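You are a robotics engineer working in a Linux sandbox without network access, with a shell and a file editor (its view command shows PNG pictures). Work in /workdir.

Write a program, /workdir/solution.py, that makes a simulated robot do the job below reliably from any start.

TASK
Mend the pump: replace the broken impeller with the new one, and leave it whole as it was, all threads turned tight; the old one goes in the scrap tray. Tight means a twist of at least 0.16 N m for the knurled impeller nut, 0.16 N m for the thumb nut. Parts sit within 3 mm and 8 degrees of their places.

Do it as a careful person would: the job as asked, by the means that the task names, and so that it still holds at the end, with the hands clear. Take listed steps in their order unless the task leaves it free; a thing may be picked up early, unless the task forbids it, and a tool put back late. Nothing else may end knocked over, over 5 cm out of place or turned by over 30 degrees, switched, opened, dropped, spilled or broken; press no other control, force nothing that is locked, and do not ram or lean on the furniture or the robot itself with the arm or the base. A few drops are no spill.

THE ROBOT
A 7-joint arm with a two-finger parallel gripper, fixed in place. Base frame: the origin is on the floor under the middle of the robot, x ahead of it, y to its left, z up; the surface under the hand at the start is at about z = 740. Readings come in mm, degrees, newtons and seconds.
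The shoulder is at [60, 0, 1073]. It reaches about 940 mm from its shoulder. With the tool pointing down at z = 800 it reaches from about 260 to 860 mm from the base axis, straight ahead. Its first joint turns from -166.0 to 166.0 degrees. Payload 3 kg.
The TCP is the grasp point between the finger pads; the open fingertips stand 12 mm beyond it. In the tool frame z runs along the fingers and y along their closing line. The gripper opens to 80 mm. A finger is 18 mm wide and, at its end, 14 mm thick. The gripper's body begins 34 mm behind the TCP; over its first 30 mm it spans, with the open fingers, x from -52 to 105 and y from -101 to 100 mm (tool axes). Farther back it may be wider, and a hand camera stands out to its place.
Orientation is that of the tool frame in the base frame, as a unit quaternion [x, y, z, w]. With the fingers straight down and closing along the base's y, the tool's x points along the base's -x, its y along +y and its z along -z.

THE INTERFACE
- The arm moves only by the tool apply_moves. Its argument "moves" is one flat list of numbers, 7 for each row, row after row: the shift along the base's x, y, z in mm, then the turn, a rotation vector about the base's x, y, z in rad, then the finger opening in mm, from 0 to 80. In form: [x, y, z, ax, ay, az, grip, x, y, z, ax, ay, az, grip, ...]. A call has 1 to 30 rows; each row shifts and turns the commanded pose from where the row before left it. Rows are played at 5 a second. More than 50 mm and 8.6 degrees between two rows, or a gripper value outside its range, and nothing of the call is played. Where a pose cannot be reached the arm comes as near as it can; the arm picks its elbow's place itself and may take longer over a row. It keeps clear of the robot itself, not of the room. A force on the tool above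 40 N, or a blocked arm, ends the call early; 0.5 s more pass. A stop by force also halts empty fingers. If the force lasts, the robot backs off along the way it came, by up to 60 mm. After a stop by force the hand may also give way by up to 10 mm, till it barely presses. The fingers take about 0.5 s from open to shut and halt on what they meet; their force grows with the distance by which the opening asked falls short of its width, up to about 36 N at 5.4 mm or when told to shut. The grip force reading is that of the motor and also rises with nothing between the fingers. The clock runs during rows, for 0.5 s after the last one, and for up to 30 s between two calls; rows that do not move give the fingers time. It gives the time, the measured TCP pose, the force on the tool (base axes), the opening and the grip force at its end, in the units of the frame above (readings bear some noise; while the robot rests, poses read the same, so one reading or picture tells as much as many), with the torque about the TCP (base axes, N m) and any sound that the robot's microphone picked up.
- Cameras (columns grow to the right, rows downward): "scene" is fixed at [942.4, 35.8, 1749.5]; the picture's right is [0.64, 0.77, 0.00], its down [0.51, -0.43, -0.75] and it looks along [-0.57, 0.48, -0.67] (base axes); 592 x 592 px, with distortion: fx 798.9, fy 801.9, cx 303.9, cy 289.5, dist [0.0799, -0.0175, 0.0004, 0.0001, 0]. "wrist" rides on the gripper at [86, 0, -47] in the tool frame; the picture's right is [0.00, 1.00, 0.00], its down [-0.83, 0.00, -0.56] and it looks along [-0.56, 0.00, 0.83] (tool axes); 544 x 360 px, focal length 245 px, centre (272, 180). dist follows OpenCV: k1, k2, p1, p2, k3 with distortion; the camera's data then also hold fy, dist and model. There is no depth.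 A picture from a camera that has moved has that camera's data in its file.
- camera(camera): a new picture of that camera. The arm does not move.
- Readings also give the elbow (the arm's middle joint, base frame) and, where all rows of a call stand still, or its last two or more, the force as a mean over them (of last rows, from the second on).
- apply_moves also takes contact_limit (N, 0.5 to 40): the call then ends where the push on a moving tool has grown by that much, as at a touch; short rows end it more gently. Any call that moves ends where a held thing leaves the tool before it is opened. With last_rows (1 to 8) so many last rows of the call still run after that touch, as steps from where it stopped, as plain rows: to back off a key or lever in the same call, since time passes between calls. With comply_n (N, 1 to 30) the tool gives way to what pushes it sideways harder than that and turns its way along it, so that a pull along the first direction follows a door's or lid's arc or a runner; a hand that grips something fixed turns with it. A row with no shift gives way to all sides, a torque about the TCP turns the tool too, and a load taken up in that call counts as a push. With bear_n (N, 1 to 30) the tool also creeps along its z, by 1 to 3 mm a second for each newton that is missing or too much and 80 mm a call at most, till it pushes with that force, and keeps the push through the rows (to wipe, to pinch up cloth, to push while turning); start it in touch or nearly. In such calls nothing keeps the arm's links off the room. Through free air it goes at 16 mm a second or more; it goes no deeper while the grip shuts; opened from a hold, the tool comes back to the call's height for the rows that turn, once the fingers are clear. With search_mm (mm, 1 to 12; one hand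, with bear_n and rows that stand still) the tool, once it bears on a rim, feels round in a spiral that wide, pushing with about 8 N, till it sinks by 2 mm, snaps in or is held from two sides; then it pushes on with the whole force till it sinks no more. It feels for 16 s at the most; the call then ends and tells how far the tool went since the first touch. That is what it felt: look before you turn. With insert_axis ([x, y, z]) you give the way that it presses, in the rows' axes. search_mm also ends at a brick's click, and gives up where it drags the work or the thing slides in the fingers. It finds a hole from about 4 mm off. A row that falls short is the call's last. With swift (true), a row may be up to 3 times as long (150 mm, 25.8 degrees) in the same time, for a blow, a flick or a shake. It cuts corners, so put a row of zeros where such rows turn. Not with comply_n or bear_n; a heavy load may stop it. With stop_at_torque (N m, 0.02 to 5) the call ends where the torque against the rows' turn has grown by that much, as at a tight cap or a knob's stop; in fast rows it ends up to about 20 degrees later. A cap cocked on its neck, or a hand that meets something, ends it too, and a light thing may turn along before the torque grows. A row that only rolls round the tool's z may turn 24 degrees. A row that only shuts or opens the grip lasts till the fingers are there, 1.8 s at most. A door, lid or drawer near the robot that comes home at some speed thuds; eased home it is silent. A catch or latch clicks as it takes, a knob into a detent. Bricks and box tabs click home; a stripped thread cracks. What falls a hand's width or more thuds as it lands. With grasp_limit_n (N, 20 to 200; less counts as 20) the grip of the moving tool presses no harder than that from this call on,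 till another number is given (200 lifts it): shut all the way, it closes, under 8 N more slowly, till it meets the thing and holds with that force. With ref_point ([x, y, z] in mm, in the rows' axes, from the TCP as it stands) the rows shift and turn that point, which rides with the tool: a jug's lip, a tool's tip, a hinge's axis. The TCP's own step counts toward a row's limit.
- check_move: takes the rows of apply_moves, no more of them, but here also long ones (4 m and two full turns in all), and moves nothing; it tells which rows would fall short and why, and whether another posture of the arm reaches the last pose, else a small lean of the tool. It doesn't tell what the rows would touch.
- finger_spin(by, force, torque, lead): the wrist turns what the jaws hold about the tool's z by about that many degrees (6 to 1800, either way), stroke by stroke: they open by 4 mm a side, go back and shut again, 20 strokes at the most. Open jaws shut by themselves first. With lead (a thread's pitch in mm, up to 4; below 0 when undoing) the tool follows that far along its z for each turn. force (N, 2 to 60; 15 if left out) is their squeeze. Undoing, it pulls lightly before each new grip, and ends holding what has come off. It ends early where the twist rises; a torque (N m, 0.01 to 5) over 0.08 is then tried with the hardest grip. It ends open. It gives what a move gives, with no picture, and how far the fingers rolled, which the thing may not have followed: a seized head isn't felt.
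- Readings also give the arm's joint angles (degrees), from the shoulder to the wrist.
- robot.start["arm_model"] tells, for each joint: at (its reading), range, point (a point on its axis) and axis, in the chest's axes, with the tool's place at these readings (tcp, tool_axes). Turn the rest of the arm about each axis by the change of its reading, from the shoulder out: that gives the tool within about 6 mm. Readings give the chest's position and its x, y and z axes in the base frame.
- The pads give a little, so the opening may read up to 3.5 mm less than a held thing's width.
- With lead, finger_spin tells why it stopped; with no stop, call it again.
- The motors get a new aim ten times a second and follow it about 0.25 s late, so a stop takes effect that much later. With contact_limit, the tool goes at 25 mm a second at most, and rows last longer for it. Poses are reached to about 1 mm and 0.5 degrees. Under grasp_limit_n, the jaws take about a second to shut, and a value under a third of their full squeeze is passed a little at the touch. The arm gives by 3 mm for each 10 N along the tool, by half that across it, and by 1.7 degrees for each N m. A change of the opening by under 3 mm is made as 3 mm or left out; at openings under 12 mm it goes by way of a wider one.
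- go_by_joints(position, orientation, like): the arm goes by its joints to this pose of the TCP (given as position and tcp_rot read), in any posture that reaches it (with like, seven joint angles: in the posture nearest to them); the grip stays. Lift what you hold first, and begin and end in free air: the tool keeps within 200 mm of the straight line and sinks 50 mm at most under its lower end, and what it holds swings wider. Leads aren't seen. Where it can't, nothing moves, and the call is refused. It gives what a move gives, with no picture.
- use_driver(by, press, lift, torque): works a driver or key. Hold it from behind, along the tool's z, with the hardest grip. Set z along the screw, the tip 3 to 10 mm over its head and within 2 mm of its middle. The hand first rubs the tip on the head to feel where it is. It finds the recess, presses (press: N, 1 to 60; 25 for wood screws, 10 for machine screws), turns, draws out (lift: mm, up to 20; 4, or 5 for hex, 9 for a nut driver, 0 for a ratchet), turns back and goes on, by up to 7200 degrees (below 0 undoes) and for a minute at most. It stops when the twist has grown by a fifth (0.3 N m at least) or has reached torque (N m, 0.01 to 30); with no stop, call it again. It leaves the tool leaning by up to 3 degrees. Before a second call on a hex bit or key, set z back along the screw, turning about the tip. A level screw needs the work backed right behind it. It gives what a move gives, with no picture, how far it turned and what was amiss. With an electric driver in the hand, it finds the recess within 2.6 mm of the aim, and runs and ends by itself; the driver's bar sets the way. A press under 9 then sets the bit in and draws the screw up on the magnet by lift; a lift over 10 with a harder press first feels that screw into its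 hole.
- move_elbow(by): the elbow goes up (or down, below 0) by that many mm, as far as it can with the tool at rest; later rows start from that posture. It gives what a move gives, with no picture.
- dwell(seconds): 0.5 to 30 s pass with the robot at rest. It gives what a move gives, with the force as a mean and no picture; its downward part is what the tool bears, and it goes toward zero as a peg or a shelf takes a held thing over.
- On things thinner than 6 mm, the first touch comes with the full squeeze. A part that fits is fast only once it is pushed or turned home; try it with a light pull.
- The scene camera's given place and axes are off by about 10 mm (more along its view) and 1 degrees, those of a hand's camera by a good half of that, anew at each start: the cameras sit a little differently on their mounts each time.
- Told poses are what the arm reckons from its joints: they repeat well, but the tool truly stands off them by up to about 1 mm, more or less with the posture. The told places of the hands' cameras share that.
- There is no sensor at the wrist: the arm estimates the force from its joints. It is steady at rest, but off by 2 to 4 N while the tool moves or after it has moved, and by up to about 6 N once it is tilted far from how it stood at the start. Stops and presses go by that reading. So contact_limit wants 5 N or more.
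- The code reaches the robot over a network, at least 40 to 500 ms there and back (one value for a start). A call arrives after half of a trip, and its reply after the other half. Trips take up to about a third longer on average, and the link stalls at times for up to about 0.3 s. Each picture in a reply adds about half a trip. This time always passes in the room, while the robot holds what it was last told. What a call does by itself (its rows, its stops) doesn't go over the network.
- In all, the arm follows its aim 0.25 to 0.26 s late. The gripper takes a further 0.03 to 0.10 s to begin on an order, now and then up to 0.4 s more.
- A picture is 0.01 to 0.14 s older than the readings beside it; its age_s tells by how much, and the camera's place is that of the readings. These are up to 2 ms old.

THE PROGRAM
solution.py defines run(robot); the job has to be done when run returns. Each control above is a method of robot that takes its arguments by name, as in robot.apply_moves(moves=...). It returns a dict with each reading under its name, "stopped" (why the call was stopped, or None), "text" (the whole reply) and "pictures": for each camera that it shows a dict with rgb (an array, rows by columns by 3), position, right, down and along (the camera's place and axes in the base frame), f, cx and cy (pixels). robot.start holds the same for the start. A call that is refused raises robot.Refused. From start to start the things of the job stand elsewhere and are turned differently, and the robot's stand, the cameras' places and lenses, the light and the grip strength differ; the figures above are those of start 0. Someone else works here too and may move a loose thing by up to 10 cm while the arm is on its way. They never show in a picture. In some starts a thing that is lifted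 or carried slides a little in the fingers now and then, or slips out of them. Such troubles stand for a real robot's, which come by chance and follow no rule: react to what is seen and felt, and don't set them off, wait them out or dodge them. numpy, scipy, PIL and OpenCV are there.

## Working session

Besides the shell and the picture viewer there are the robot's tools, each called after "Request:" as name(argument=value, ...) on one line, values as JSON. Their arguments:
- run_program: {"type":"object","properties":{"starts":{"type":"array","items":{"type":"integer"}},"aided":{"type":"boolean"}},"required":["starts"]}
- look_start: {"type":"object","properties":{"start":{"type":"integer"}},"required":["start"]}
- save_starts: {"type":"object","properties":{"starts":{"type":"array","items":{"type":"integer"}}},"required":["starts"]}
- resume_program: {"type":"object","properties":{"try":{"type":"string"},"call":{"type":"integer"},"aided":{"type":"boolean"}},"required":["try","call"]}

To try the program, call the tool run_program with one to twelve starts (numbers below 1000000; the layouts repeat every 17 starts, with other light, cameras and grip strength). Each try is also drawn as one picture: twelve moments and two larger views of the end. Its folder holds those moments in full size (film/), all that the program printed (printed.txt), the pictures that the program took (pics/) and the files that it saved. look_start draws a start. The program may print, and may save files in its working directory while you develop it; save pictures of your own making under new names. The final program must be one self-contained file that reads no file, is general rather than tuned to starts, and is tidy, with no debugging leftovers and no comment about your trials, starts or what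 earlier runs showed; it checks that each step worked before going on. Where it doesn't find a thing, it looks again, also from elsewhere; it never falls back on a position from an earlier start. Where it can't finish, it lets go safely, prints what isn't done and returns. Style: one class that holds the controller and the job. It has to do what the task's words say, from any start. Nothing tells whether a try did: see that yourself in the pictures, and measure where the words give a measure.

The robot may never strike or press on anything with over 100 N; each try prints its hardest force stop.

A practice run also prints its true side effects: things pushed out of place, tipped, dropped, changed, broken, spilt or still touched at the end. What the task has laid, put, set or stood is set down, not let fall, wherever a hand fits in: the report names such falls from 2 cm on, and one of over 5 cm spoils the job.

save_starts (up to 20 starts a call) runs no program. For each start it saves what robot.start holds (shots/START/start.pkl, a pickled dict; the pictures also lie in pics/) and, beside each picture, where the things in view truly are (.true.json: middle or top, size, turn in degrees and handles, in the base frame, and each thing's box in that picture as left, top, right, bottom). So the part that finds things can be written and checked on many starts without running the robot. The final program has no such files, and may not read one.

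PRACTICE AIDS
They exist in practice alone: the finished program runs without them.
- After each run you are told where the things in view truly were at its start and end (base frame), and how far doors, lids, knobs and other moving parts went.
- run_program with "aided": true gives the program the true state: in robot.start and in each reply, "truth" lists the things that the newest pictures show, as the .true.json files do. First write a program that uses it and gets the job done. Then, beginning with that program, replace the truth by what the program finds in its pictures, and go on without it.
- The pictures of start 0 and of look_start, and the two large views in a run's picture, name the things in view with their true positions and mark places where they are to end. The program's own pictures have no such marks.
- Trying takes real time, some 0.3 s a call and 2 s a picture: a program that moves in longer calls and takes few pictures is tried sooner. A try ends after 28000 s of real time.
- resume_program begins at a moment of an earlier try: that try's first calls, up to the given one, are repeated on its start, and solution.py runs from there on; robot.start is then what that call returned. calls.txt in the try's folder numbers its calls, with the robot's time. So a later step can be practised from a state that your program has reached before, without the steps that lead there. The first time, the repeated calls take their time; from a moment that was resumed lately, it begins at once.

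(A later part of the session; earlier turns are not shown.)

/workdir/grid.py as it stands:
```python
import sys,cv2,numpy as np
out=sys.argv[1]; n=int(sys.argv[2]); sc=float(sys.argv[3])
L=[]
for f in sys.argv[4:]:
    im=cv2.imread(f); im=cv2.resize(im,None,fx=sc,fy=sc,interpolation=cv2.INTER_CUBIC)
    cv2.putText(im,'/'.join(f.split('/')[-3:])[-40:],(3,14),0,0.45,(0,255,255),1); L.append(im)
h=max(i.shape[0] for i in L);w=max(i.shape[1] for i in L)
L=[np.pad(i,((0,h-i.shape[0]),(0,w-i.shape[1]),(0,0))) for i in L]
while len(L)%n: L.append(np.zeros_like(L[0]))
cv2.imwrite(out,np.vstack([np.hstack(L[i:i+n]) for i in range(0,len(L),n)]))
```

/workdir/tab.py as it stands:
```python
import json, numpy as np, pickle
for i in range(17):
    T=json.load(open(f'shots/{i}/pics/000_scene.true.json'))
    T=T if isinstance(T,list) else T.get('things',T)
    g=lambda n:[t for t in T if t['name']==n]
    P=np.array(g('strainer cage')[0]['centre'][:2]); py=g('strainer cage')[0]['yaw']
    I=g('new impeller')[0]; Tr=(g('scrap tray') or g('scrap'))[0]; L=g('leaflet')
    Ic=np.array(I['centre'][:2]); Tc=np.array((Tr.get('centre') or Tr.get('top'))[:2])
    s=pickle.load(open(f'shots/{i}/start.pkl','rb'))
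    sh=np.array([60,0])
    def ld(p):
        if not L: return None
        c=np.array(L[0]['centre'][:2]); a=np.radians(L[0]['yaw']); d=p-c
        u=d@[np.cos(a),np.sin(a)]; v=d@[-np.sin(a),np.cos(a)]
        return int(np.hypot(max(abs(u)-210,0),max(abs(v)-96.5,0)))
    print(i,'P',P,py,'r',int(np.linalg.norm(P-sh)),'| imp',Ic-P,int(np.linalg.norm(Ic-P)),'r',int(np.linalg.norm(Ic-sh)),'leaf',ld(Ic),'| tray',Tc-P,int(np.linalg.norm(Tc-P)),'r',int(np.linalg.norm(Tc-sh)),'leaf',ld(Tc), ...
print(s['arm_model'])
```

```bash
cd /workdir && ls runs/0{02,03,04,05,06,07,08,09,10,11,12,13,14,15,16,17,18}_start0/*.png | grep -v film | tr '\n' ' '; python3 tab.py
```

```text
runs/002_start0/a1.png runs/002_start0/a2.png runs/002_start0/a3.png runs/002_start0/a4.png runs/002_start0/a4s.png runs/002_start0/a5.png runs/002_start0/a6.png runs/002_start0/a6s.png runs/003_start0/a1.png runs/003_start0/a2.png runs/004_start0/a1.png runs/004_start0/a2.png runs/004_start0/a3.png runs/005_start0/a1.png runs/005_start0/a2.png runs/005_start0/a3.png runs/005_start0/b0.png runs/005_start0/b3.png runs/005_start0/b6.png runs/005_start0/b9.png runs/006_start0/a1.png runs/006_start0/a2.png runs/006_start0/a3.png runs/006_start0/a4.png runs/006_start0/a4s.png runs/006_start0/a5.png runs/006_start0/a5s.png runs/006_start0/a6.png runs/006_start0/a7.png runs/006_start0/a7s.png runs/006_start0/a8.png runs/007_start0/a1.png runs/007_start0/a2.png runs/007_start0/a3.png runs/007_start0/a4.png runs/007_start0/a5.png runs/007_start0/a6.png runs/007_start0/a7.png runs/007_start0/a8.png runs/008_start0/a1.png runs/008_start0/a2.png runs/008_start0/a3.png runs/008_start0/a4.png runs/008_start0/a5.png runs/008_start0/a6.png runs/008_start0/a7.png runs/008_start0/a8.png runs/008_start0/s4.png runs/009_start0/a1.png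 runs/009_start0/a2.png runs/009_start0/a3.png runs/009_start0/a4.png runs/009_start0/a5.png runs/009_start0/a6.png runs/009_start0/a7.png runs/009_start0/b0.png runs/009_start0/b1.png runs/009_start0/b2.png runs/009_start0/b3.png runs/009_start0/b4.png runs/009_start0/b5.png runs/009_start0/b6.png runs/009_start0/b7.png runs/010_start0/a.png runs/011_start0/a1.png runs/011_start0/a2.png runs/011_start0/a3.png runs/011_start0/a4.png runs/011_start0/a5.png runs/011_start0/a6.png runs/011_start0/a7.png runs/011_start0/b00.png runs/011_start0/b01.png runs/011_start0/b02.png runs/011_start0/b10.png runs/011_start0/b11.png runs/011_start0/b12.png runs/011_start0/b20.png runs/011_start0/b21.png runs/011_start0/b22.png runs/011_start0/c0.png runs/011_start0/c1.png runs/011_start0/c2.png runs/012_start0/a0.png runs/012_start0/a1.png runs/012_start0/a2.png runs/012_start0/a3.png runs/012_start0/g587.png runs/012_start0/h592.png runs/012_start0/i808.png runs/012_start0/i815.png runs/012_start0/i825.png runs/012_start0/i835.png runs/012_start0/i845.png runs/012_start0/p585.png runs/013_start0/a0.png runs/013_start0/a1.png runs/013_start0/a2.png runs/013_start0/a3.png runs/013_start0/g587.png runs/013_start0/h592.png runs/013_start0/i815.png runs/013_start0/i825.png runs/013_start0/i835.png runs/013_start0/i845.png runs/013_start0/p585.png runs/014_start0/a.png runs/014_start0/a0.png runs/014_start0/a1.png runs/014_start0/a2.png runs/014_start0/a3.png runs/014_start0/a4.png runs/014_start0/a5.png runs/014_start0/a6.png runs/014_start0/a7.png runs/014_start0/a8.png runs/014_start0/b.png runs/015_start0/a.png runs/016_start0/a0.png runs/016_start0/a1.png runs/016_start0/g643.png runs/016_start0/h646.png runs/016_start0/h647.png runs/016_start0/h650.png runs/016_start0/h655.png runs/016_start0/p639.png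 runs/016_start0/s0.png runs/016_start0/s1.png runs/016_start0/s10.png runs/016_start0/s11.png runs/016_start0/s12.png runs/016_start0/s13.png runs/016_start0/s14.png runs/016_start0/s15.png runs/016_start0/s2.png runs/016_start0/s3.png runs/016_start0/s4.png runs/016_start0/s5.png runs/016_start0/s6.png runs/016_start0/s7.png runs/016_start0/s8.png runs/016_start0/s9.png runs/017_start0/a.png runs/017_start0/b.png runs/018_start0/a0.png runs/018_start0/a1.png runs/018_start0/b.png runs/018_start0/c.png runs/018_start0/g812.png runs/018_start0/g821.png runs/018_start0/g878.png runs/018_start0/g909.png runs/018_start0/h824.png runs/018_start0/h828.png runs/018_start0/h835.png runs/018_start0/h841.png runs/018_start0/h845.png runs/018_start0/h851.png runs/018_start0/h855.png runs/018_start0/h865.png runs/018_start0/h880.png runs/018_start0/h883.png runs/018_start0/h893.png runs/018_start0/h911.png runs/018_start0/h914.png runs/018_start0/h916.png runs/018_start0/h920.png runs/018_start0/p807.png runs/018_start0/p819.png runs/018_start0/p874.png runs/018_start0/p904.png runs/018_start0/s0.png runs/018_start0/s1.png runs/018_start0/s10.png runs/018_start0/s11.png runs/018_start0/s12.png runs/018_start0/s13.png runs/018_start0/s2.png runs/018_start0/s3.png runs/018_start0/s4.png runs/018_start0/s5.png runs/018_start0/s6.png runs/018_start0/s7.png runs/018_start0/s8.png runs/018_start0/s9.png runs/018_start0/x815.png 0 P [200. 665.] 0.0 r 679 | imp [ 115. -148.] 187 r 576 leaf None | tray [195.  22.] 196 r 764 leaf None | Pleaf None hand [ 133  528 1085] 82
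1 P [  0. 615.] 0.0 r 617 | imp [336. -76.] 344 r 605 leaf None | tray [186. -50.] 192 r 578 leaf None | Pleaf None hand [   5  521 1120] 84
2 P [ 50. 715.] 0.0 r 715 | imp [ 132. -146.] 196 r 581 leaf None | tray [204.  44.] 208 r 783 leaf None | Pleaf None hand [ -64  426 1123] 96
3 P [200. 715.] 0.0 r 728 | imp [ 193. -115.] 224 r 686 leaf None | tray [196.  71.] 208 r 854 leaf None | Pleaf None hand [ 123  542 1039] 83
4 P [150. 665.] 0.0 r 671 | imp [167. -96.] 192 r 624 leaf None | tray [234.  74.] 245 r 806 leaf None | Pleaf None hand [ 435  214 1054] 29
5 P [100. 615.] 0.0 r 616 | imp [ 164. -106.] 195 r 548 leaf None | tray [195.  52.] 201 r 707 leaf None | Pleaf None hand [-169  374 1068] 92
6 P [ 50. 615.] 0.0 r 615 | imp [ 74. 145.] 162 r 762 leaf None | tray [242.   4.] 242 r 661 leaf None | Pleaf None hand [ 294  386 1107] 65
7 P [150. 715.] 0.0 r 720 | imp [  94. -131.] 161 r 612 leaf None | tray [202.  28.] 203 r 798 leaf None | Pleaf None hand [ 359  229 1126] 37
8 P [ 50. 615.] 0.0 r 615 | imp [ 207. -163.] 263 r 493 leaf None | tray [195.  47.] 200 r 687 leaf None | Pleaf None hand [ 347  440 1071] 57
9 P [470. 329.] -45.0 r 525 | imp [-59. 178.] 187 r 616 leaf None | tray [ 225. -223.] 316 r 643 leaf None | Pleaf None hand [ 458   33 1130] 4
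10 P [200. 615.] 0.0 r 630 | imp [ 113. -125.] 168 r 551 leaf None | tray [163.  17.] 163 r 700 leaf None | Pleaf None hand [ 141  402 1088] 78
11 P [100. 665.] 0.0 r 666 | imp [ 121. -169.] 207 r 521 leaf None | tray [205. -12.] 205 r 697 leaf None | Pleaf None hand [ 126  429 1072] 80
12 P [150. 565.] 0.0 r 572 | imp [ -37. -123.] 128 r 445 leaf None | tray [236.  63.] 244 r 707 leaf None | Pleaf None hand [ 354  298 1138] 45
13 P [200. 665.] 0.0 r 679 | imp [ 189. -101.] 214 r 652 leaf None | tray [197. 103.] 222 r 838 leaf None | Pleaf None hand [ 343  344 1089] 50
14 P [200. 715.] 0.0 r 728 | imp [ 161. -122.] 202 r 665 leaf None | tray [201.  66.] 211 r 852 leaf None | Pleaf None hand [  11  419 1036] 84
15 P [150. 665.] 0.0 r 671 | imp [141. -82.] 163 r 627 leaf None | tray [225. 104.] 247 r 831 leaf None | Pleaf None hand [ 377  342 1048] 47
16 P [150. 615.] 0.0 r 621 | imp [  11. -139.] 139 r 486 leaf 255 | tray [239.  47.] 243 r 739 leaf 137 | Pleaf 117 hand [  81  511 1114] 85
{'at': [67.37, -8.37, 19.36, 121.14, 3.0, 66.78, 85.37], 'range': [[-164.0, 164.0], [-99.0, 99.0], [-164.0, 164.0], [6.0, 174.0], [-164.0, 164.0], [-33.0, 179.0], [-209.0, 119.0]], 'point': [[60.0, 0.0, 0.0], [60.0, 0.0, 0.0], [42.3, -42.5, 312.6], [46.7, 39.1, 324.0], [73.5, 423.6, 248.4], [73.5, 423.6, 248.4], [80.7, 511.4, 141.4]], 'axis': [[0.0, 0.0, 1.0], [-0.923, 0.3847, 0.0], [-0.056, -0.1344, 0.9893], [-0.997, 0.0602, -0.0483], [0.0744, 0.9161, -0.394], [-0.9967, 0.0808, -0.0002], [0.0003, 0.0004, -1.0]], 'slides': [False, False, False, False, False, False, False], 'tcp': [80.7, 511.4, 41.4], 'tool_axes': [[-1.0, 0.0, -0.0003], [0.0, 1.0, 0.0004], [0.0003, 0.0004, -1.0]]}
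```

```bash
cd /workdir && python3 grid.py v/a.png 4 0.7 runs/019_start0/c{0,1,2,3,4,5,6,8}.png runs/019_start0/{i0,i1,t0}.png
```

```text
(no output)
```

View /workdir/v/a.png

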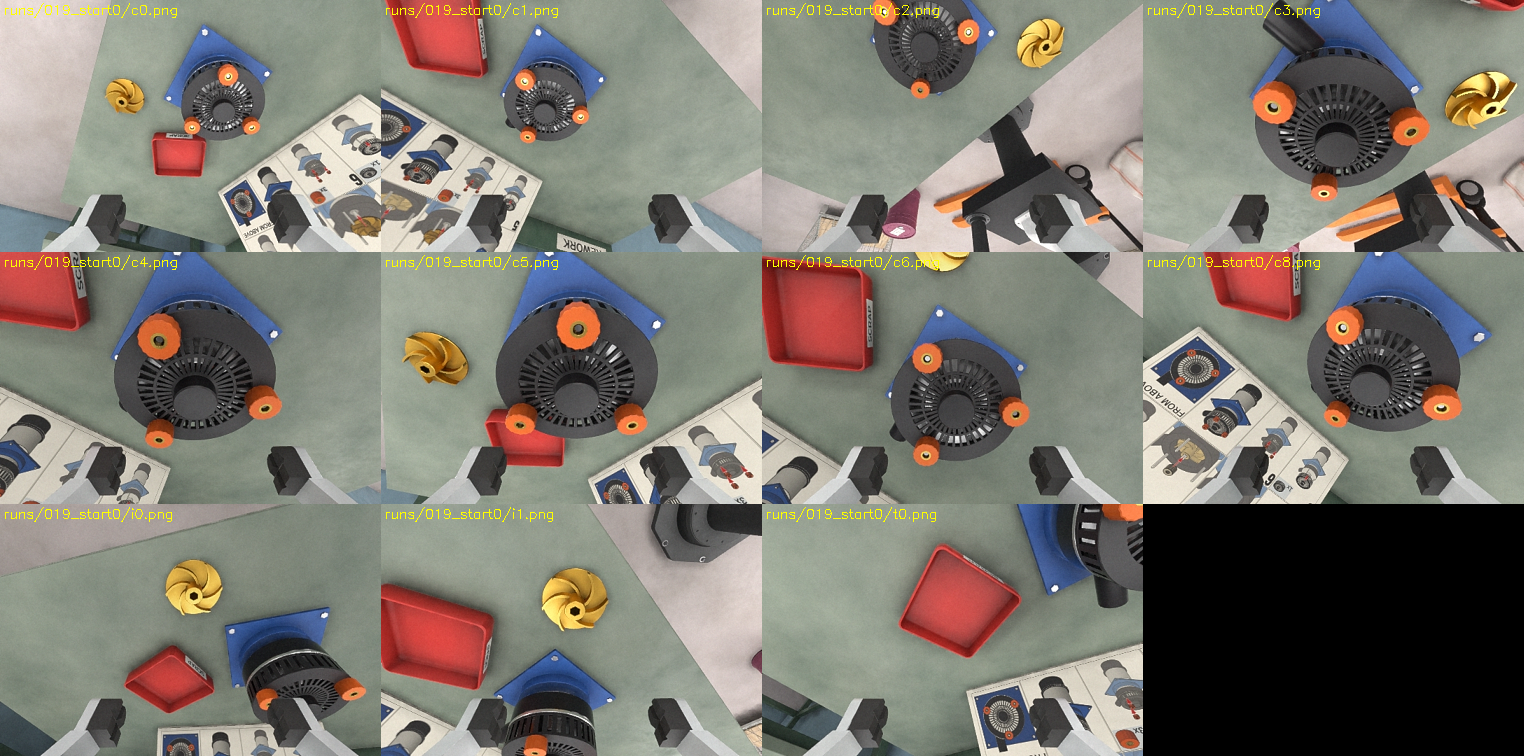

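```bash
cd /workdir && python3 grid.py v/a.png 3 1.0 runs/012_start0/{h592,i835,a0}.png runs/016_start0/{h646,h650,h655}.png runs/018_start0/{h824,h845,h880}.png runs/018_start0/{h911,h916,s13}.png
```

```text
(no output)
```

View /workdir/v/a.png

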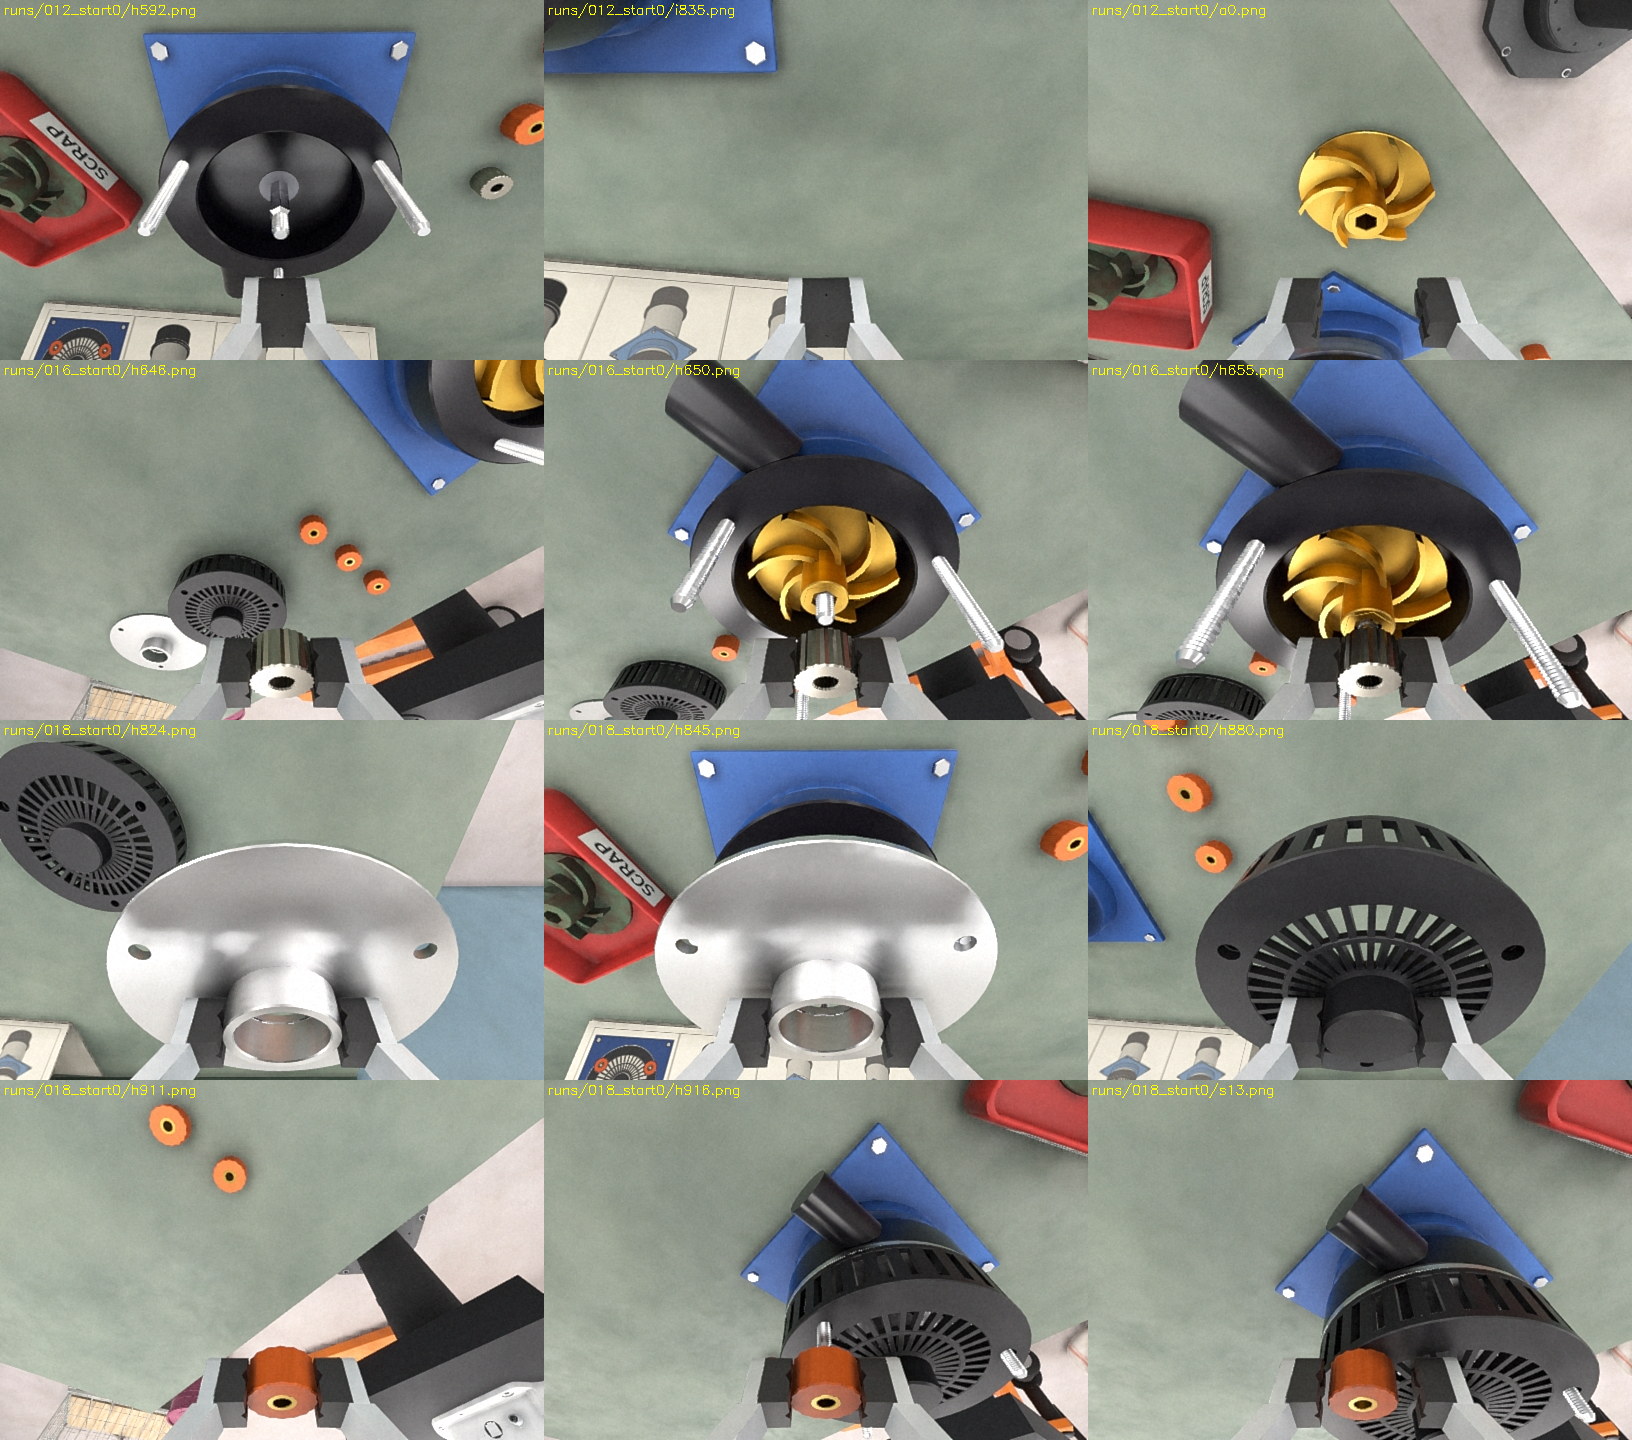

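```bash
cd /workdir && python3 grid.py v/a.png 3 1.0 runs/013_start0/{h592,i835,i815}.png runs/009_start0/{a1,a3,a5}.png runs/011_start0/{a1,a3,a6}.png; cat runs/011_start0/printed.txt | head -80
```

```text
deep 525 [200.1, 665.1, 811.8] y89.9 F[-0.2, -1.2, 2.4] Tz-0.04 w36.3 stopped in row 5: the force on the tool  
jaws 527 [199.7, 665.1, 813.0] y89.8 F[-0.8, -1.0, 0.7] Tz-0.08 w22.4  
lift 529 [199.7, 664.8, 813.2] y89.8 F[2.0, 5.0, -15.1] Tz0.03 w22.4  
    broken impeller [200.0, 665.0, 801.0] 0.0 0
lift 531 [199.6, 664.2, 814.9] y89.8 F[0.8, 4.6, -17.4] Tz-0.03 w22.4  
    broken impeller [200.0, 665.0, 801.0] 0.0 0
lift 533 [199.5, 663.8, 820.3] y89.8 F[-0.4, -2.8, -18.1] Tz-0.01 w22.4  
    broken impeller [200.0, 665.0, 803.0] 0.0 0
relax 534 [199.7, 663.8, 820.9] y89.8 F[-1.3, -8.0, -6.0] Tz-0.01 w22.4  
jaws 535 [199.7, 664.0, 821.4] y89.8 F[-1.8, -1.0, 1.7] Tz-0.05 w36.3  
    broken impeller [200.0, 665.0, 803.0] 0.0 0
jaws 537 [199.5, 664.6, 814.8] y89.9 F[-4.0, -3.5, 2.8] Tz0.07 w22.4  
lift 540 [199.5, 665.0, 815.6] y89.8 F[-3.9, -1.8, -18.1] Tz0.1 w22.4  
    broken impeller [200.0, 665.0, 804.0] 0.0 1
lift 541 [199.7, 665.0, 819.4] y89.8 F[-4.5, -1.8, -18.2] Tz0.04 w22.4  
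    broken impeller [200.0, 665.0, 806.0] 0.0 1
lift 543 [199.9, 665.1, 824.4] y89.8 F[-2.1, 0.4, -19.5] Tz-0.05 w22.4  
    broken impeller [200.0, 665.0, 809.0] 0.0 0
relax 544 [199.9, 665.1, 824.4] y89.8 F[-2.9, -6.2, -5.2] Tz-0.07 w22.4  
jaws 545 [199.8, 665.5, 825.2] y89.8 F[-1.0, 0.5, 0.6] Tz-0.07 w36.3  
    broken impeller [200.0, 665.0, 809.0] 0.0 0
jaws 547 [199.8, 665.5, 820.7] y89.8 F[-4.4, -0.7, 1.0] Tz0.09 w22.4  
lift 550 [199.8, 665.4, 820.7] y89.8 F[-1.8, 6.0, -13.8] Tz0.09 w22.4  
    broken impeller [200.0, 665.0, 809.0] 0.0 0
lift 551 [199.7, 664.3, 823.0] y89.8 F[-2.2, 3.7, -18.0] Tz0.01 w22.4  
    broken impeller [200.0, 665.0, 810.0] 0.0 1
lift 553 [199.4, 663.6, 826.8] y90.0 F[-1.0, 3.0, -19.8] Tz0.09 w22.4  
    broken impeller [200.0, 665.0, 810.0] 0.0 1
relax 554 [199.4, 663.7, 826.9] y89.8 F[-2.1, -7.6, -5.9] Tz0.05 w22.4  
jaws 556 [199.4, 663.8, 827.1] y89.8 F[-0.6, -0.5, -0.9] Tz0.01 w36.3  
    broken impeller [200.0, 665.0, 810.0] 0.0 1
jaws 560 [199.2, 664.8, 822.0] y89.8 F[0.6, 0.4, 2.2] Tz0.1 w22.4  
out 564 [199.9, 664.9, 900.4] y89.9 F[-0.8, -1.4, -4.6] Tz-0.13 w22.4  
    broken impeller [201.0, 666.0, 882.0] 0.0 0
    scrap tray [395.0, 687.0, 755.0] -63.0 0
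    scrap tray [395.0, 687.0, 755.0] -63.0 0
set 572 [394.8, 687.7, 775.7] y89.8 F[-0.5, -1.3, 2.8] Tz0.01 w22.4 stopped in row 11: the force on the tool 
jaws 573 [394.3, 686.8, 775.8] y89.8 F[-0.5, 0.8, 1.6] Tz-0.04 w40.3  
    broken impeller [395.0, 688.0, 757.0] 0.0 0
    new impeller [315.0, 517.0, 753.0] 45.0 0
```

View /workdir/v/a.png

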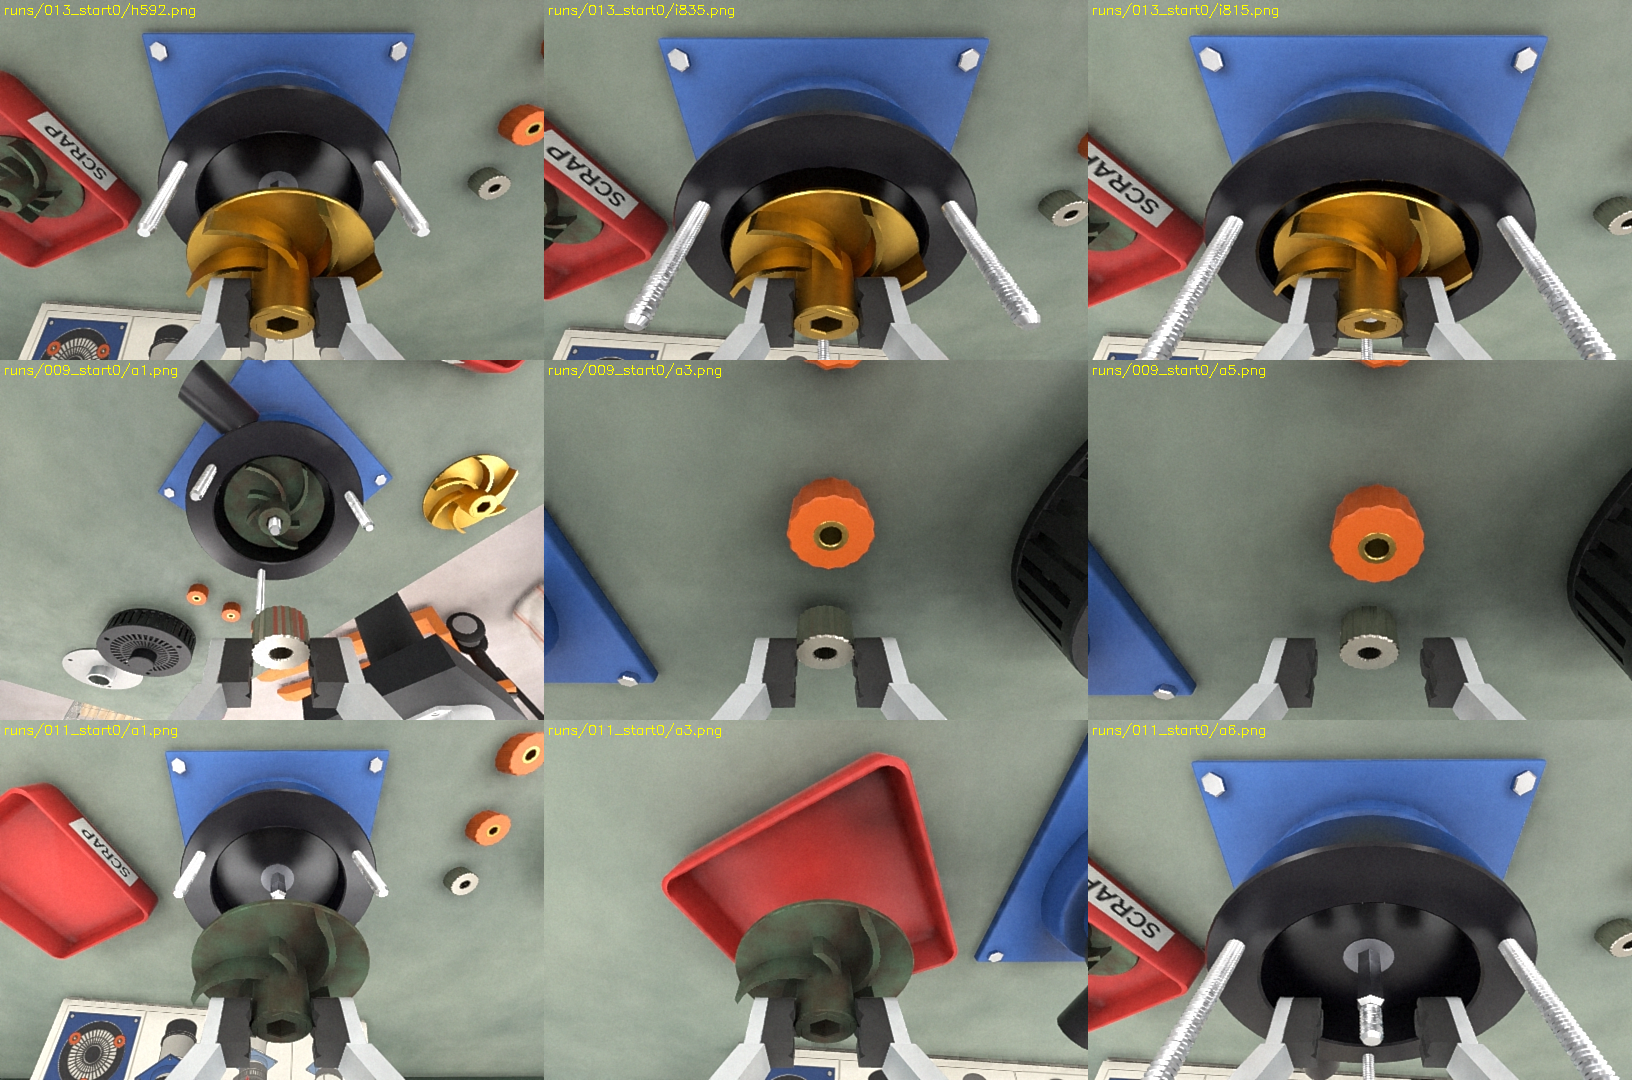

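```bash
cd /workdir && for r in 009 010 011 014 015; do echo == $r; sed -n '/^def run/,$p' runs/${r}_start0/solution.py; done; cat runs/010_start0/printed.txt | head -60
```

```text
== 009
def run(robot):
    d = Dev(robot); d.grip = 0
    xy=[30,690]; yaw=90
    def st(n): d.look(n); d.truth('knurl')
    d.go([*d.c[:2], 920],tag='1'); st('a1'); d.go([*xy, 920], yaw,tag='2'); st('a2'); d.go([*xy, 770], yaw,tag='3'); st('a3')
    d.go([*xy, 735], yaw, step=2, contact_limit=6,tag='4'); print(d.rep['stopped']); st('a4')
    d.jaws(40); st('a5'); d.go([*xy, 800]); st('a6')
    d.go([30,690,920]); d.go([200,665,920]); d.go([200,665,850], 90, grip=36)
    d.go([200,665,812], 90, step=3, contact_limit=8, tag='down'); d.look('a7')
    d.jaws(0)
    for i in range(8):
        d.go(d.c+[0,0,5], step=2.5, tag='lift'); d.look('b%d'%i); d.truth('broken')
== 010
def run(robot):
    d = Dev(robot)
    d.go([153.2,638,950], 120); d.go([153.2,638,890], 120, grip=36); d.go([153.2,638,851.5], 120, step=10)
    d.jaws(0)
    for i in range(7): d.rows([[0,0,2,0,0,0,0]], 'pull')
    d.jaws(36); d.sync(); d.go([153.2,638,851.5], 120, step=10); d.jaws(0)
    for i in range(14):
        d.rows([[0,0,0,0,0,np.radians(-2 if i<6 else -6),0]], 'tight')
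        if i in (5,9,13): d.look('a'); print([t['yaw'] for t in d.rep['truth'] if t['name']=='thumb nut'])
    d.jaws(36); d.jaws(0)
    for i in range(14):
        d.rows([[0,0,0,0,0,np.radians(2 if i<6 else 6),0]], 'loose')
        if i in (5,9,13): d.look('a'); print([t['yaw'] for t in d.rep['truth'] if t['name']=='thumb nut'])
    d.jaws(36)
    d.spin(by=360, lead=1.0, force=30, torque=0.25)
    d.look('a'); print([t['yaw'] for t in d.rep['truth'] if t['name']=='thumb nut'])
== 011
def run(robot):
    d = Dev(robot)
    d.go([200,665,808], 90, step=1, contact_limit=6, tag='deep'); d.go(d.c+[0,0,1]); d.jaws(0)
    for k in range(3):
        for i in range(3):
            d.go(d.c+[0,0,8 if i==0 else 4], step=1, tag='lift'); d.look('b%d%d'%(k,i)); d.truth('broken')
        t=d.get('broken impeller')[0]
        if t['centre'][2] > 822: break
        d.go(d.c+[0,0,d.rep['force'][2]/2.5], tag='relax'); d.jaws(36); d.look('c%d'%k); d.truth('broken')
        d.fine([200,665,t['centre'][2]+12]); d.jaws(0)
    d.go([200,665,900], step=5, tag='out'); d.look('a1'); d.truth('broken')
    d.go([395,687,900]); d.look('a2'); d.truth('scrap tray');  d.go([395,687,830]); d.look('a3'); d.truth('scrap tray')
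    d.go([395,687,790]); d.go([395,687,755], step=2, contact_limit=6, tag='set'); d.jaws(40); d.go([395,687,900]); d.look('a4'); d.truth('broken')
    d.go([200,665,900]); d.go([200,665,850], 90, grip=36); d.look('a5'); d.go([200,665,825]); d.look('a6'); d.go([200,665,900])
    d.go([315,517,900], 135); d.go([315,517,810]); d.look('a7'); d.truth('new')
== 014
def run(robot):
    d = Dev(robot); d.grip=36
    d.fine([200,665,823]); d.jaws(0); d.look('a'); d.truth('new')
    for i in range(9):
        F=np.array(d.rep['force'])
        lat = np.clip(F[:2]/8,-1,1) if i else np.zeros(2)
        d.go(d.c+[*lat,-6 if i==0 else -2.5], step=1.5, tag='push'); d.look('a%d'%i); d.truth('new')
        if d.rep['force'][2] > 31: break
    d.go(d.c+[0,0,d.rep['force'][2]/2.5], tag='relax'); d.jaws(36); d.go([200,665,850]); d.look('b'); d.truth('new')
== 015
def run(robot):
    d = Dev(robot); d.grip=36
    def trial(name, yaw, off, rows, **kw):
        d.go([200,665,860], grip=36); d.go([200,665,860], yaw); d.fine([200+off[0],665+off[1],814]); d.fine([200+off[0],665+off[1],812.6]); d.jaws(0); p0=d.p.copy(); w=d.rep['gripper_width']
        d.rows(rows, None, **kw); d.look('a'); z=d.get('new impeller')[0]['centre'][2]
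        print(name, 'p0', p0, w, 'tcp+', round(d.p[2]-p0[2],1), 'imp+', z-800.5, 'slip', round(d.p[2]-p0[2]-z+800.5,1), d.rep['force'], (d.rep['stopped'] or '')[:30])
        d.rows([[0,0,d.rep['force'][2]/2.5,0,0,0,0]], None); d.rows([[0,0,0,0,0,0,36]], None); d.sync()
        d.fine([200,665,z+13]); d.rows([[0,0,0,0,0,0,0]], None); d.go([200,665,800.5], step=2); 
        d.rows([[0,0,d.rep['force'][2]/2.5,0,0,0,0]], None); d.rows([[0,0,0,0,0,0,36]], None); print('   seat', d.p); d.sync()
    up=lambda dz,n,x=0,y=0,a=0:[[x,y,dz,0,0,a,0]]*n
    trial('slow',90,(0,0),up(1,22))
    trial('fast',90,(0,0),up(5.5,4))
    trial('ff+',90,(0,0),up(1,7,0.03,0.15)+up(1,15))
    trial('ff-',90,(0,0),up(1,7,-0.03,-0.15)+up(1,15))
    trial('wig',90,(0,0),[[0.8*np.cos(i*np.pi/2),0.8*np.sin(i*np.pi/2),1,0,0,0,0] for i in range(22)])
    trial('y150',150,(0,0),up(1,22))
    trial('y30',30,(0,0),up(1,22))
    trial('comply',90,(0,0),up(2,11),comply_n=1)
    trial('swift',90,(0,0),up(22,1))
[jaws] t=7.7 p=[152.7, 638.0, 851.8] yaw=119.9 tilt=[ 0.3 -0. ] F=[0.4, -3.6, 1.5] T=[0.11, -0.01, -0.07] w=23.8 gf=35.8 j3=9.6 j7=-32.9  
[pull] t=8.5 p=[152.7, 638.0, 851.8] yaw=119.9 tilt=[ 0.1 -0.1] F=[1.1, -3.3, -2.2] T=[0.04, 0.39, 0.06] w=23.8 gf=36.5 j3=9.7 j7=-33.0  
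[pull] t=9.4 p=[152.7, 638.0, 851.8] yaw=120.0 tilt=[ 0.  -0.2] F=[0.5, -3.0, -8.0] T=[0.19, 0.16, 0.08] w=23.8 gf=35.4 j3=9.7 j7=-33.0  
[pull] t=10.2 p=[152.7, 638.0, 851.8] yaw=120.0 tilt=[ 0.  -0.2] F=[0.3, -2.2, -13.1] T=[0.01, 0.08, 0.02] w=23.8 gf=35.5 j3=9.7 j7=-33.0  
[pull] t=11.1 p=[152.7, 638.0, 851.8] yaw=120.0 tilt=[ 0.  -0.2] F=[0.3, -1.8, -18.6] T=[0.04, 0.17, 0.06] w=23.8 gf=36.3 j3=9.7 j7=-33.0  
[pull] t=11.9 p=[152.7, 638.0, 852.0] yaw=120.0 tilt=[ 0.1 -0.2] F=[0.6, -0.2, -22.6] T=[0.13, 0.15, 0.05] w=23.8 gf=35.6 j3=9.8 j7=-33.0  
SHORT 01, 0.0005, 1.0]]
[pull] t=12.8 p=[152.8, 638.0, 854.3] yaw=120.0 tilt=[ 0.1 -0.2] F=[-0.9, -1.2, -24.4] T=[-0.02, 0.09, 0.06] w=23.8 gf=35.7 j3=9.8 j7=-33.0  
[pull] t=13.6 p=[152.9, 637.6, 857.0] yaw=120.0 tilt=[ 0.  -0.2] F=[-0.8, -1.1, -25.6] T=[-0.19, 0.01, -0.01] w=23.8 gf=36.2 j3=9.9 j7=-33.0  
[jaws] t=15.4 p=[153.0, 638.2, 857.5] yaw=120.0 tilt=[ 0.1 -0.1] F=[-0.7, 2.5, 0.4] T=[-0.34, -0.18, 0.04] w=35.6 gf=0.1 j3=9.9 j7=-33.0  
[jaws] t=17.3 p=[152.8, 637.9, 859.1] yaw=120.0 tilt=[-0.3  0. ] F=[-2.8, 3.5, -0.6] T=[-0.24, -0.13, 0.0] w=23.4 gf=35.6 j3=10.2 j7=-33.4  
[tight] t=18.1 p=[152.8, 637.9, 859.1] yaw=118.5 tilt=[-0.2  0.1] F=[-3.2, 0.7, -0.2] T=[-0.14, 0.02, 0.15] w=23.4 gf=36.0 j3=10.0 j7=-32.0  
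[tight] t=19.0 p=[152.8, 637.9, 859.1] yaw=116.7 tilt=[-0.3  0. ] F=[-4.1, 1.1, 0.3] T=[-0.06, -0.34, 0.31] w=23.4 gf=36.0 j3=9.7 j7=-30.4  
[tight] t=19.8 p=[152.8, 637.6, 859.1] yaw=114.4 tilt=[-0.3  0. ] F=[-4.0, 0.9, 0.0] T=[-0.23, -0.13, 0.17] w=23.1 gf=36.4 j3=9.4 j7=-28.3  
[tight] t=20.7 p=[152.8, 637.4, 859.2] yaw=112.6 tilt=[-0.2 -0. ] F=[-3.8, -1.5, 0.4] T=[-0.18, -0.11, 0.25] w=23.4 gf=36.2 j3=9.0 j7=-26.5  
[tight] t=21.5 p=[152.8, 637.5, 859.2] yaw=110.5 tilt=[-0.1 -0.1] F=[-4.2, 0.0, 0.8] T=[-0.26, -0.16, 0.29] w=23.1 gf=36.2 j3=8.6 j7=-24.5  
[tight] t=22.4 p=[152.6, 637.6, 859.2] yaw=108.3 tilt=[ 0.1 -0.2] F=[-3.5, -1.6, 0.4] T=[-0.07, -0.31, 0.22] w=23.1 gf=36.5 j3=8.1 j7=-22.4  
[0.0, -4.0, 0.0]
[tight] t=23.5 p=[152.7, 637.7, 859.2] yaw=102.5 tilt=[ 0.1 -0.2] F=[-4.0, -0.8, -2.7] T=[-0.11, -0.3, 0.17] w=23.1 gf=35.9 j3=7.2 j7=-17.0  
[tight] t=24.3 p=[153.0, 637.3, 859.4] yaw=96.5 tilt=[-0.2 -0.1] F=[-4.4, 0.5, 0.2] T=[-0.11, -0.15, 0.25] w=23.4 gf=36.0 j3=6.4 j7=-11.9  
[tight] t=25.1 p=[152.9, 637.6, 859.4] yaw=90.8 tilt=[-0.2 -0. ] F=[-3.4, -0.3, -0.1] T=[-0.16, 0.01, 0.31] w=23.8 gf=35.8 j3=5.5 j7=-6.6  
[tight] t=26.0 p=[152.7, 637.5, 859.4] yaw=84.6 tilt=[-0.2 -0.1] F=[-4.3, -0.7, 0.6] T=[-0.27, 0.01, 0.25] w=23.8 gf=35.8 j3=4.4 j7=-0.9  
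[0.0, -8.0, 0.0]
[tight] t=27.0 p=[152.7, 637.7, 859.4] yaw=78.4 tilt=[-0.3 -0.1] F=[-4.0, -1.2, 1.3] T=[-0.07, -0.04, 0.07] w=23.8 gf=35.6 j3=3.5 j7=4.7  
[tight] t=27.9 p=[152.6, 638.2, 859.3] yaw=72.5 tilt=[-0.2  0.3] F=[-2.2, -2.1, -0.3] T=[0.06, 0.21, 0.17] w=23.8 gf=36.3 j3=2.5 j7=10.1  
[tight] t=28.7 p=[152.8, 638.7, 859.3] yaw=66.3 tilt=[-0.1  0.1] F=[-4.8, 0.2, 1.4] T=[0.0, -0.11, 0.33] w=23.4 gf=36.3 j3=1.4 j7=15.8  
[tight] t=29.7 p=[152.6, 638.5, 859.3] yaw=60.4 tilt=[0.  0.2] F=[-3.7, -1.0, -1.4] T=[-0.11, 0.02, 0.27] w=23.1 gf=36.1 j3=0.3 j7=21.5  
[0.0, -8.0, 0.0]
[jaws] t=30.9 p=[153.4, 638.6, 859.8] yaw=60.0 tilt=[0.1 0.1] F=[0.3, -1.3, -0.3] T=[0.13, -0.02, 0.09] w=36.3 gf=0.0 j3=0.2 j7=21.8  
[jaws] t=32.0 p=[152.7, 638.9, 859.7] yaw=60.1 tilt=[0.  0.2] F=[-0.9, 1.4, -1.2] T=[-0.05, 0.08, 0.11] w=23.1 gf=35.9 j3=0.2 j7=21.8  
[loose] t=32.8 p=[152.6, 638.8, 859.7] yaw=61.4 tilt=[-0.   0.3] F=[-1.5, 1.9, 0.0] T=[-0.06, 0.1, -0.21] w=23.1 gf=35.9 j3=0.5 j7=20.6  
[loose] t=33.6 p=[152.6, 638.7, 859.7] yaw=63.5 tilt=[-0.   0.3] F=[-2.1, 1.1, -1.5] T=[0.03, 0.06, -0.26] w=23.1 gf=35.6 j3=0.9 j7=18.7  
[loose] t=34.5 p=[152.5, 638.6, 859.7] yaw=65.5 tilt=[-0.   0.3] F=[-0.5, 2.6, -0.5] T=[-0.11, 0.33, -0.1] w=23.4 gf=36.3 j3=1.4 j7=16.9  
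[loose] t=35.3 p=[152.5, 638.4, 859.7] yaw=67.6 tilt=[-0.1  0.2] F=[-1.3, 2.1, -1.6] T=[-0.17, 0.2, -0.18] w=23.4 gf=35.5 j3=1.9 j7=14.8  
[loose] t=36.2 p=[152.5, 638.4, 859.7] yaw=69.2 tilt=[-0.2  0.4] F=[-1.4, 1.5, -2.0] T=[-0.1, 0.26, -0.19] w=23.4 gf=35.9 j3=2.3 j7=13.3  
[loose] t=37.0 p=[152.5, 638.6, 859.8] yaw=71.6 tilt=[-0.1  0.2] F=[-2.3, 2.9, -1.3] T=[-0.19, -0.04, -0.33] w=23.4 gf=36.0 j3=2.7 j7=11.4  
[0.0, -8.0, 0.0]
[loose] t=38.0 p=[152.5, 638.5, 859.8] yaw=77.4 tilt=[-0.2  0.4] F=[-2.6, 0.8, -1.0] T=[0.09, -0.07, -0.18] w=23.4 gf=35.8 j3=3.9 j7=6.0  
[loose] t=38.9 p=[152.5, 638.5, 859.8] yaw=83.5 tilt=[-0.2  0.2] F=[-3.4, 1.3, 0.6] T=[0.0, -0.3, -0.18] w=23.4 gf=35.8 j3=5.2 j7=0.4  
[loose] t=39.9 p=[152.4, 638.5, 859.9] yaw=89.8 tilt=[-0.2  0.2] F=[-2.4, 1.7, 0.7] T=[-0.1, 0.16, -0.09] w=23.4 gf=36.2 j3=4.6 j7=-6.1  
[loose] t=40.7 p=[152.4, 638.6, 859.9] yaw=96.0 tilt=[-0.1 -0.1] F=[-4.3, -1.9, 0.3] T=[0.03, 0.09, -0.06] w=23.4 gf=36.4 j3=5.8 j7=-11.5  
[0.0, 16.0, 0.0]
[loose] t=41.7 p=[152.4, 638.6, 859.9] yaw=101.9 tilt=[-0.1 -0.2] F=[-2.8, -0.8, -0.1] T=[-0.06, -0.01, -0.06] w=23.4 gf=35.8 j3=7.0 j7=-16.7  
[loose] t=42.6 p=[152.3, 638.6, 859.9] yaw=107.8 tilt=[-0.1 -0.2] F=[-2.0, -0.3, 0.8] T=[-0.14, -0.01, 0.09] w=23.4 gf=36.3 j3=8.2 j7=-22.2  
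[loose] t=43.5 p=[152.3, 638.6, 859.9] yaw=113.9 tilt=[-0.1 -0.2] F=[-4.9, -0.5, 1.2] T=[-0.1, -0.18, -0.19] w=23.4 gf=36.1 j3=9.4 j7=-27.5  
[loose] t=44.3 p=[152.3, 638.6, 859.9] yaw=119.8 tilt=[-0.3 -0.2] F=[-3.0, 0.9, 2.9] T=[-0.27, 0.0, 0.03] w=23.4 gf=35.7 j3=10.6 j7=-32.9  
[0.0, 40.0, 0.0]
[jaws] t=45.6 p=[153.9, 638.7, 860.0] yaw=119.8 tilt=[0.1 0.2] F=[-1.5, 0.5, 3.4] T=[-0.17, -0.22, 0.04] w=35.6 gf=0.0 j3=10.5 j7=-32.8  
[spin] t=62.2 p=[152.5, 637.8, 859.9] yaw=98.6 tilt=[-0.3  0.1] F=[-0.5, 1.3, 0.7] T=[-0.18, -0.02, -0.01] w=37.6 gf=0.1 j3=9.5 j7=-12.5 the twist at the wrist rose to the torque asked fo 
: [[1.0, 0.0, 0.0], [0.0, 1.0, 0.0], [0.0, 0.0, 1.0]]
fingers rolled: 66.0
strokes: 2
stopped: the twist at the wrist rose to the torque asked for
[0.0, -2.0, 0.0]
```

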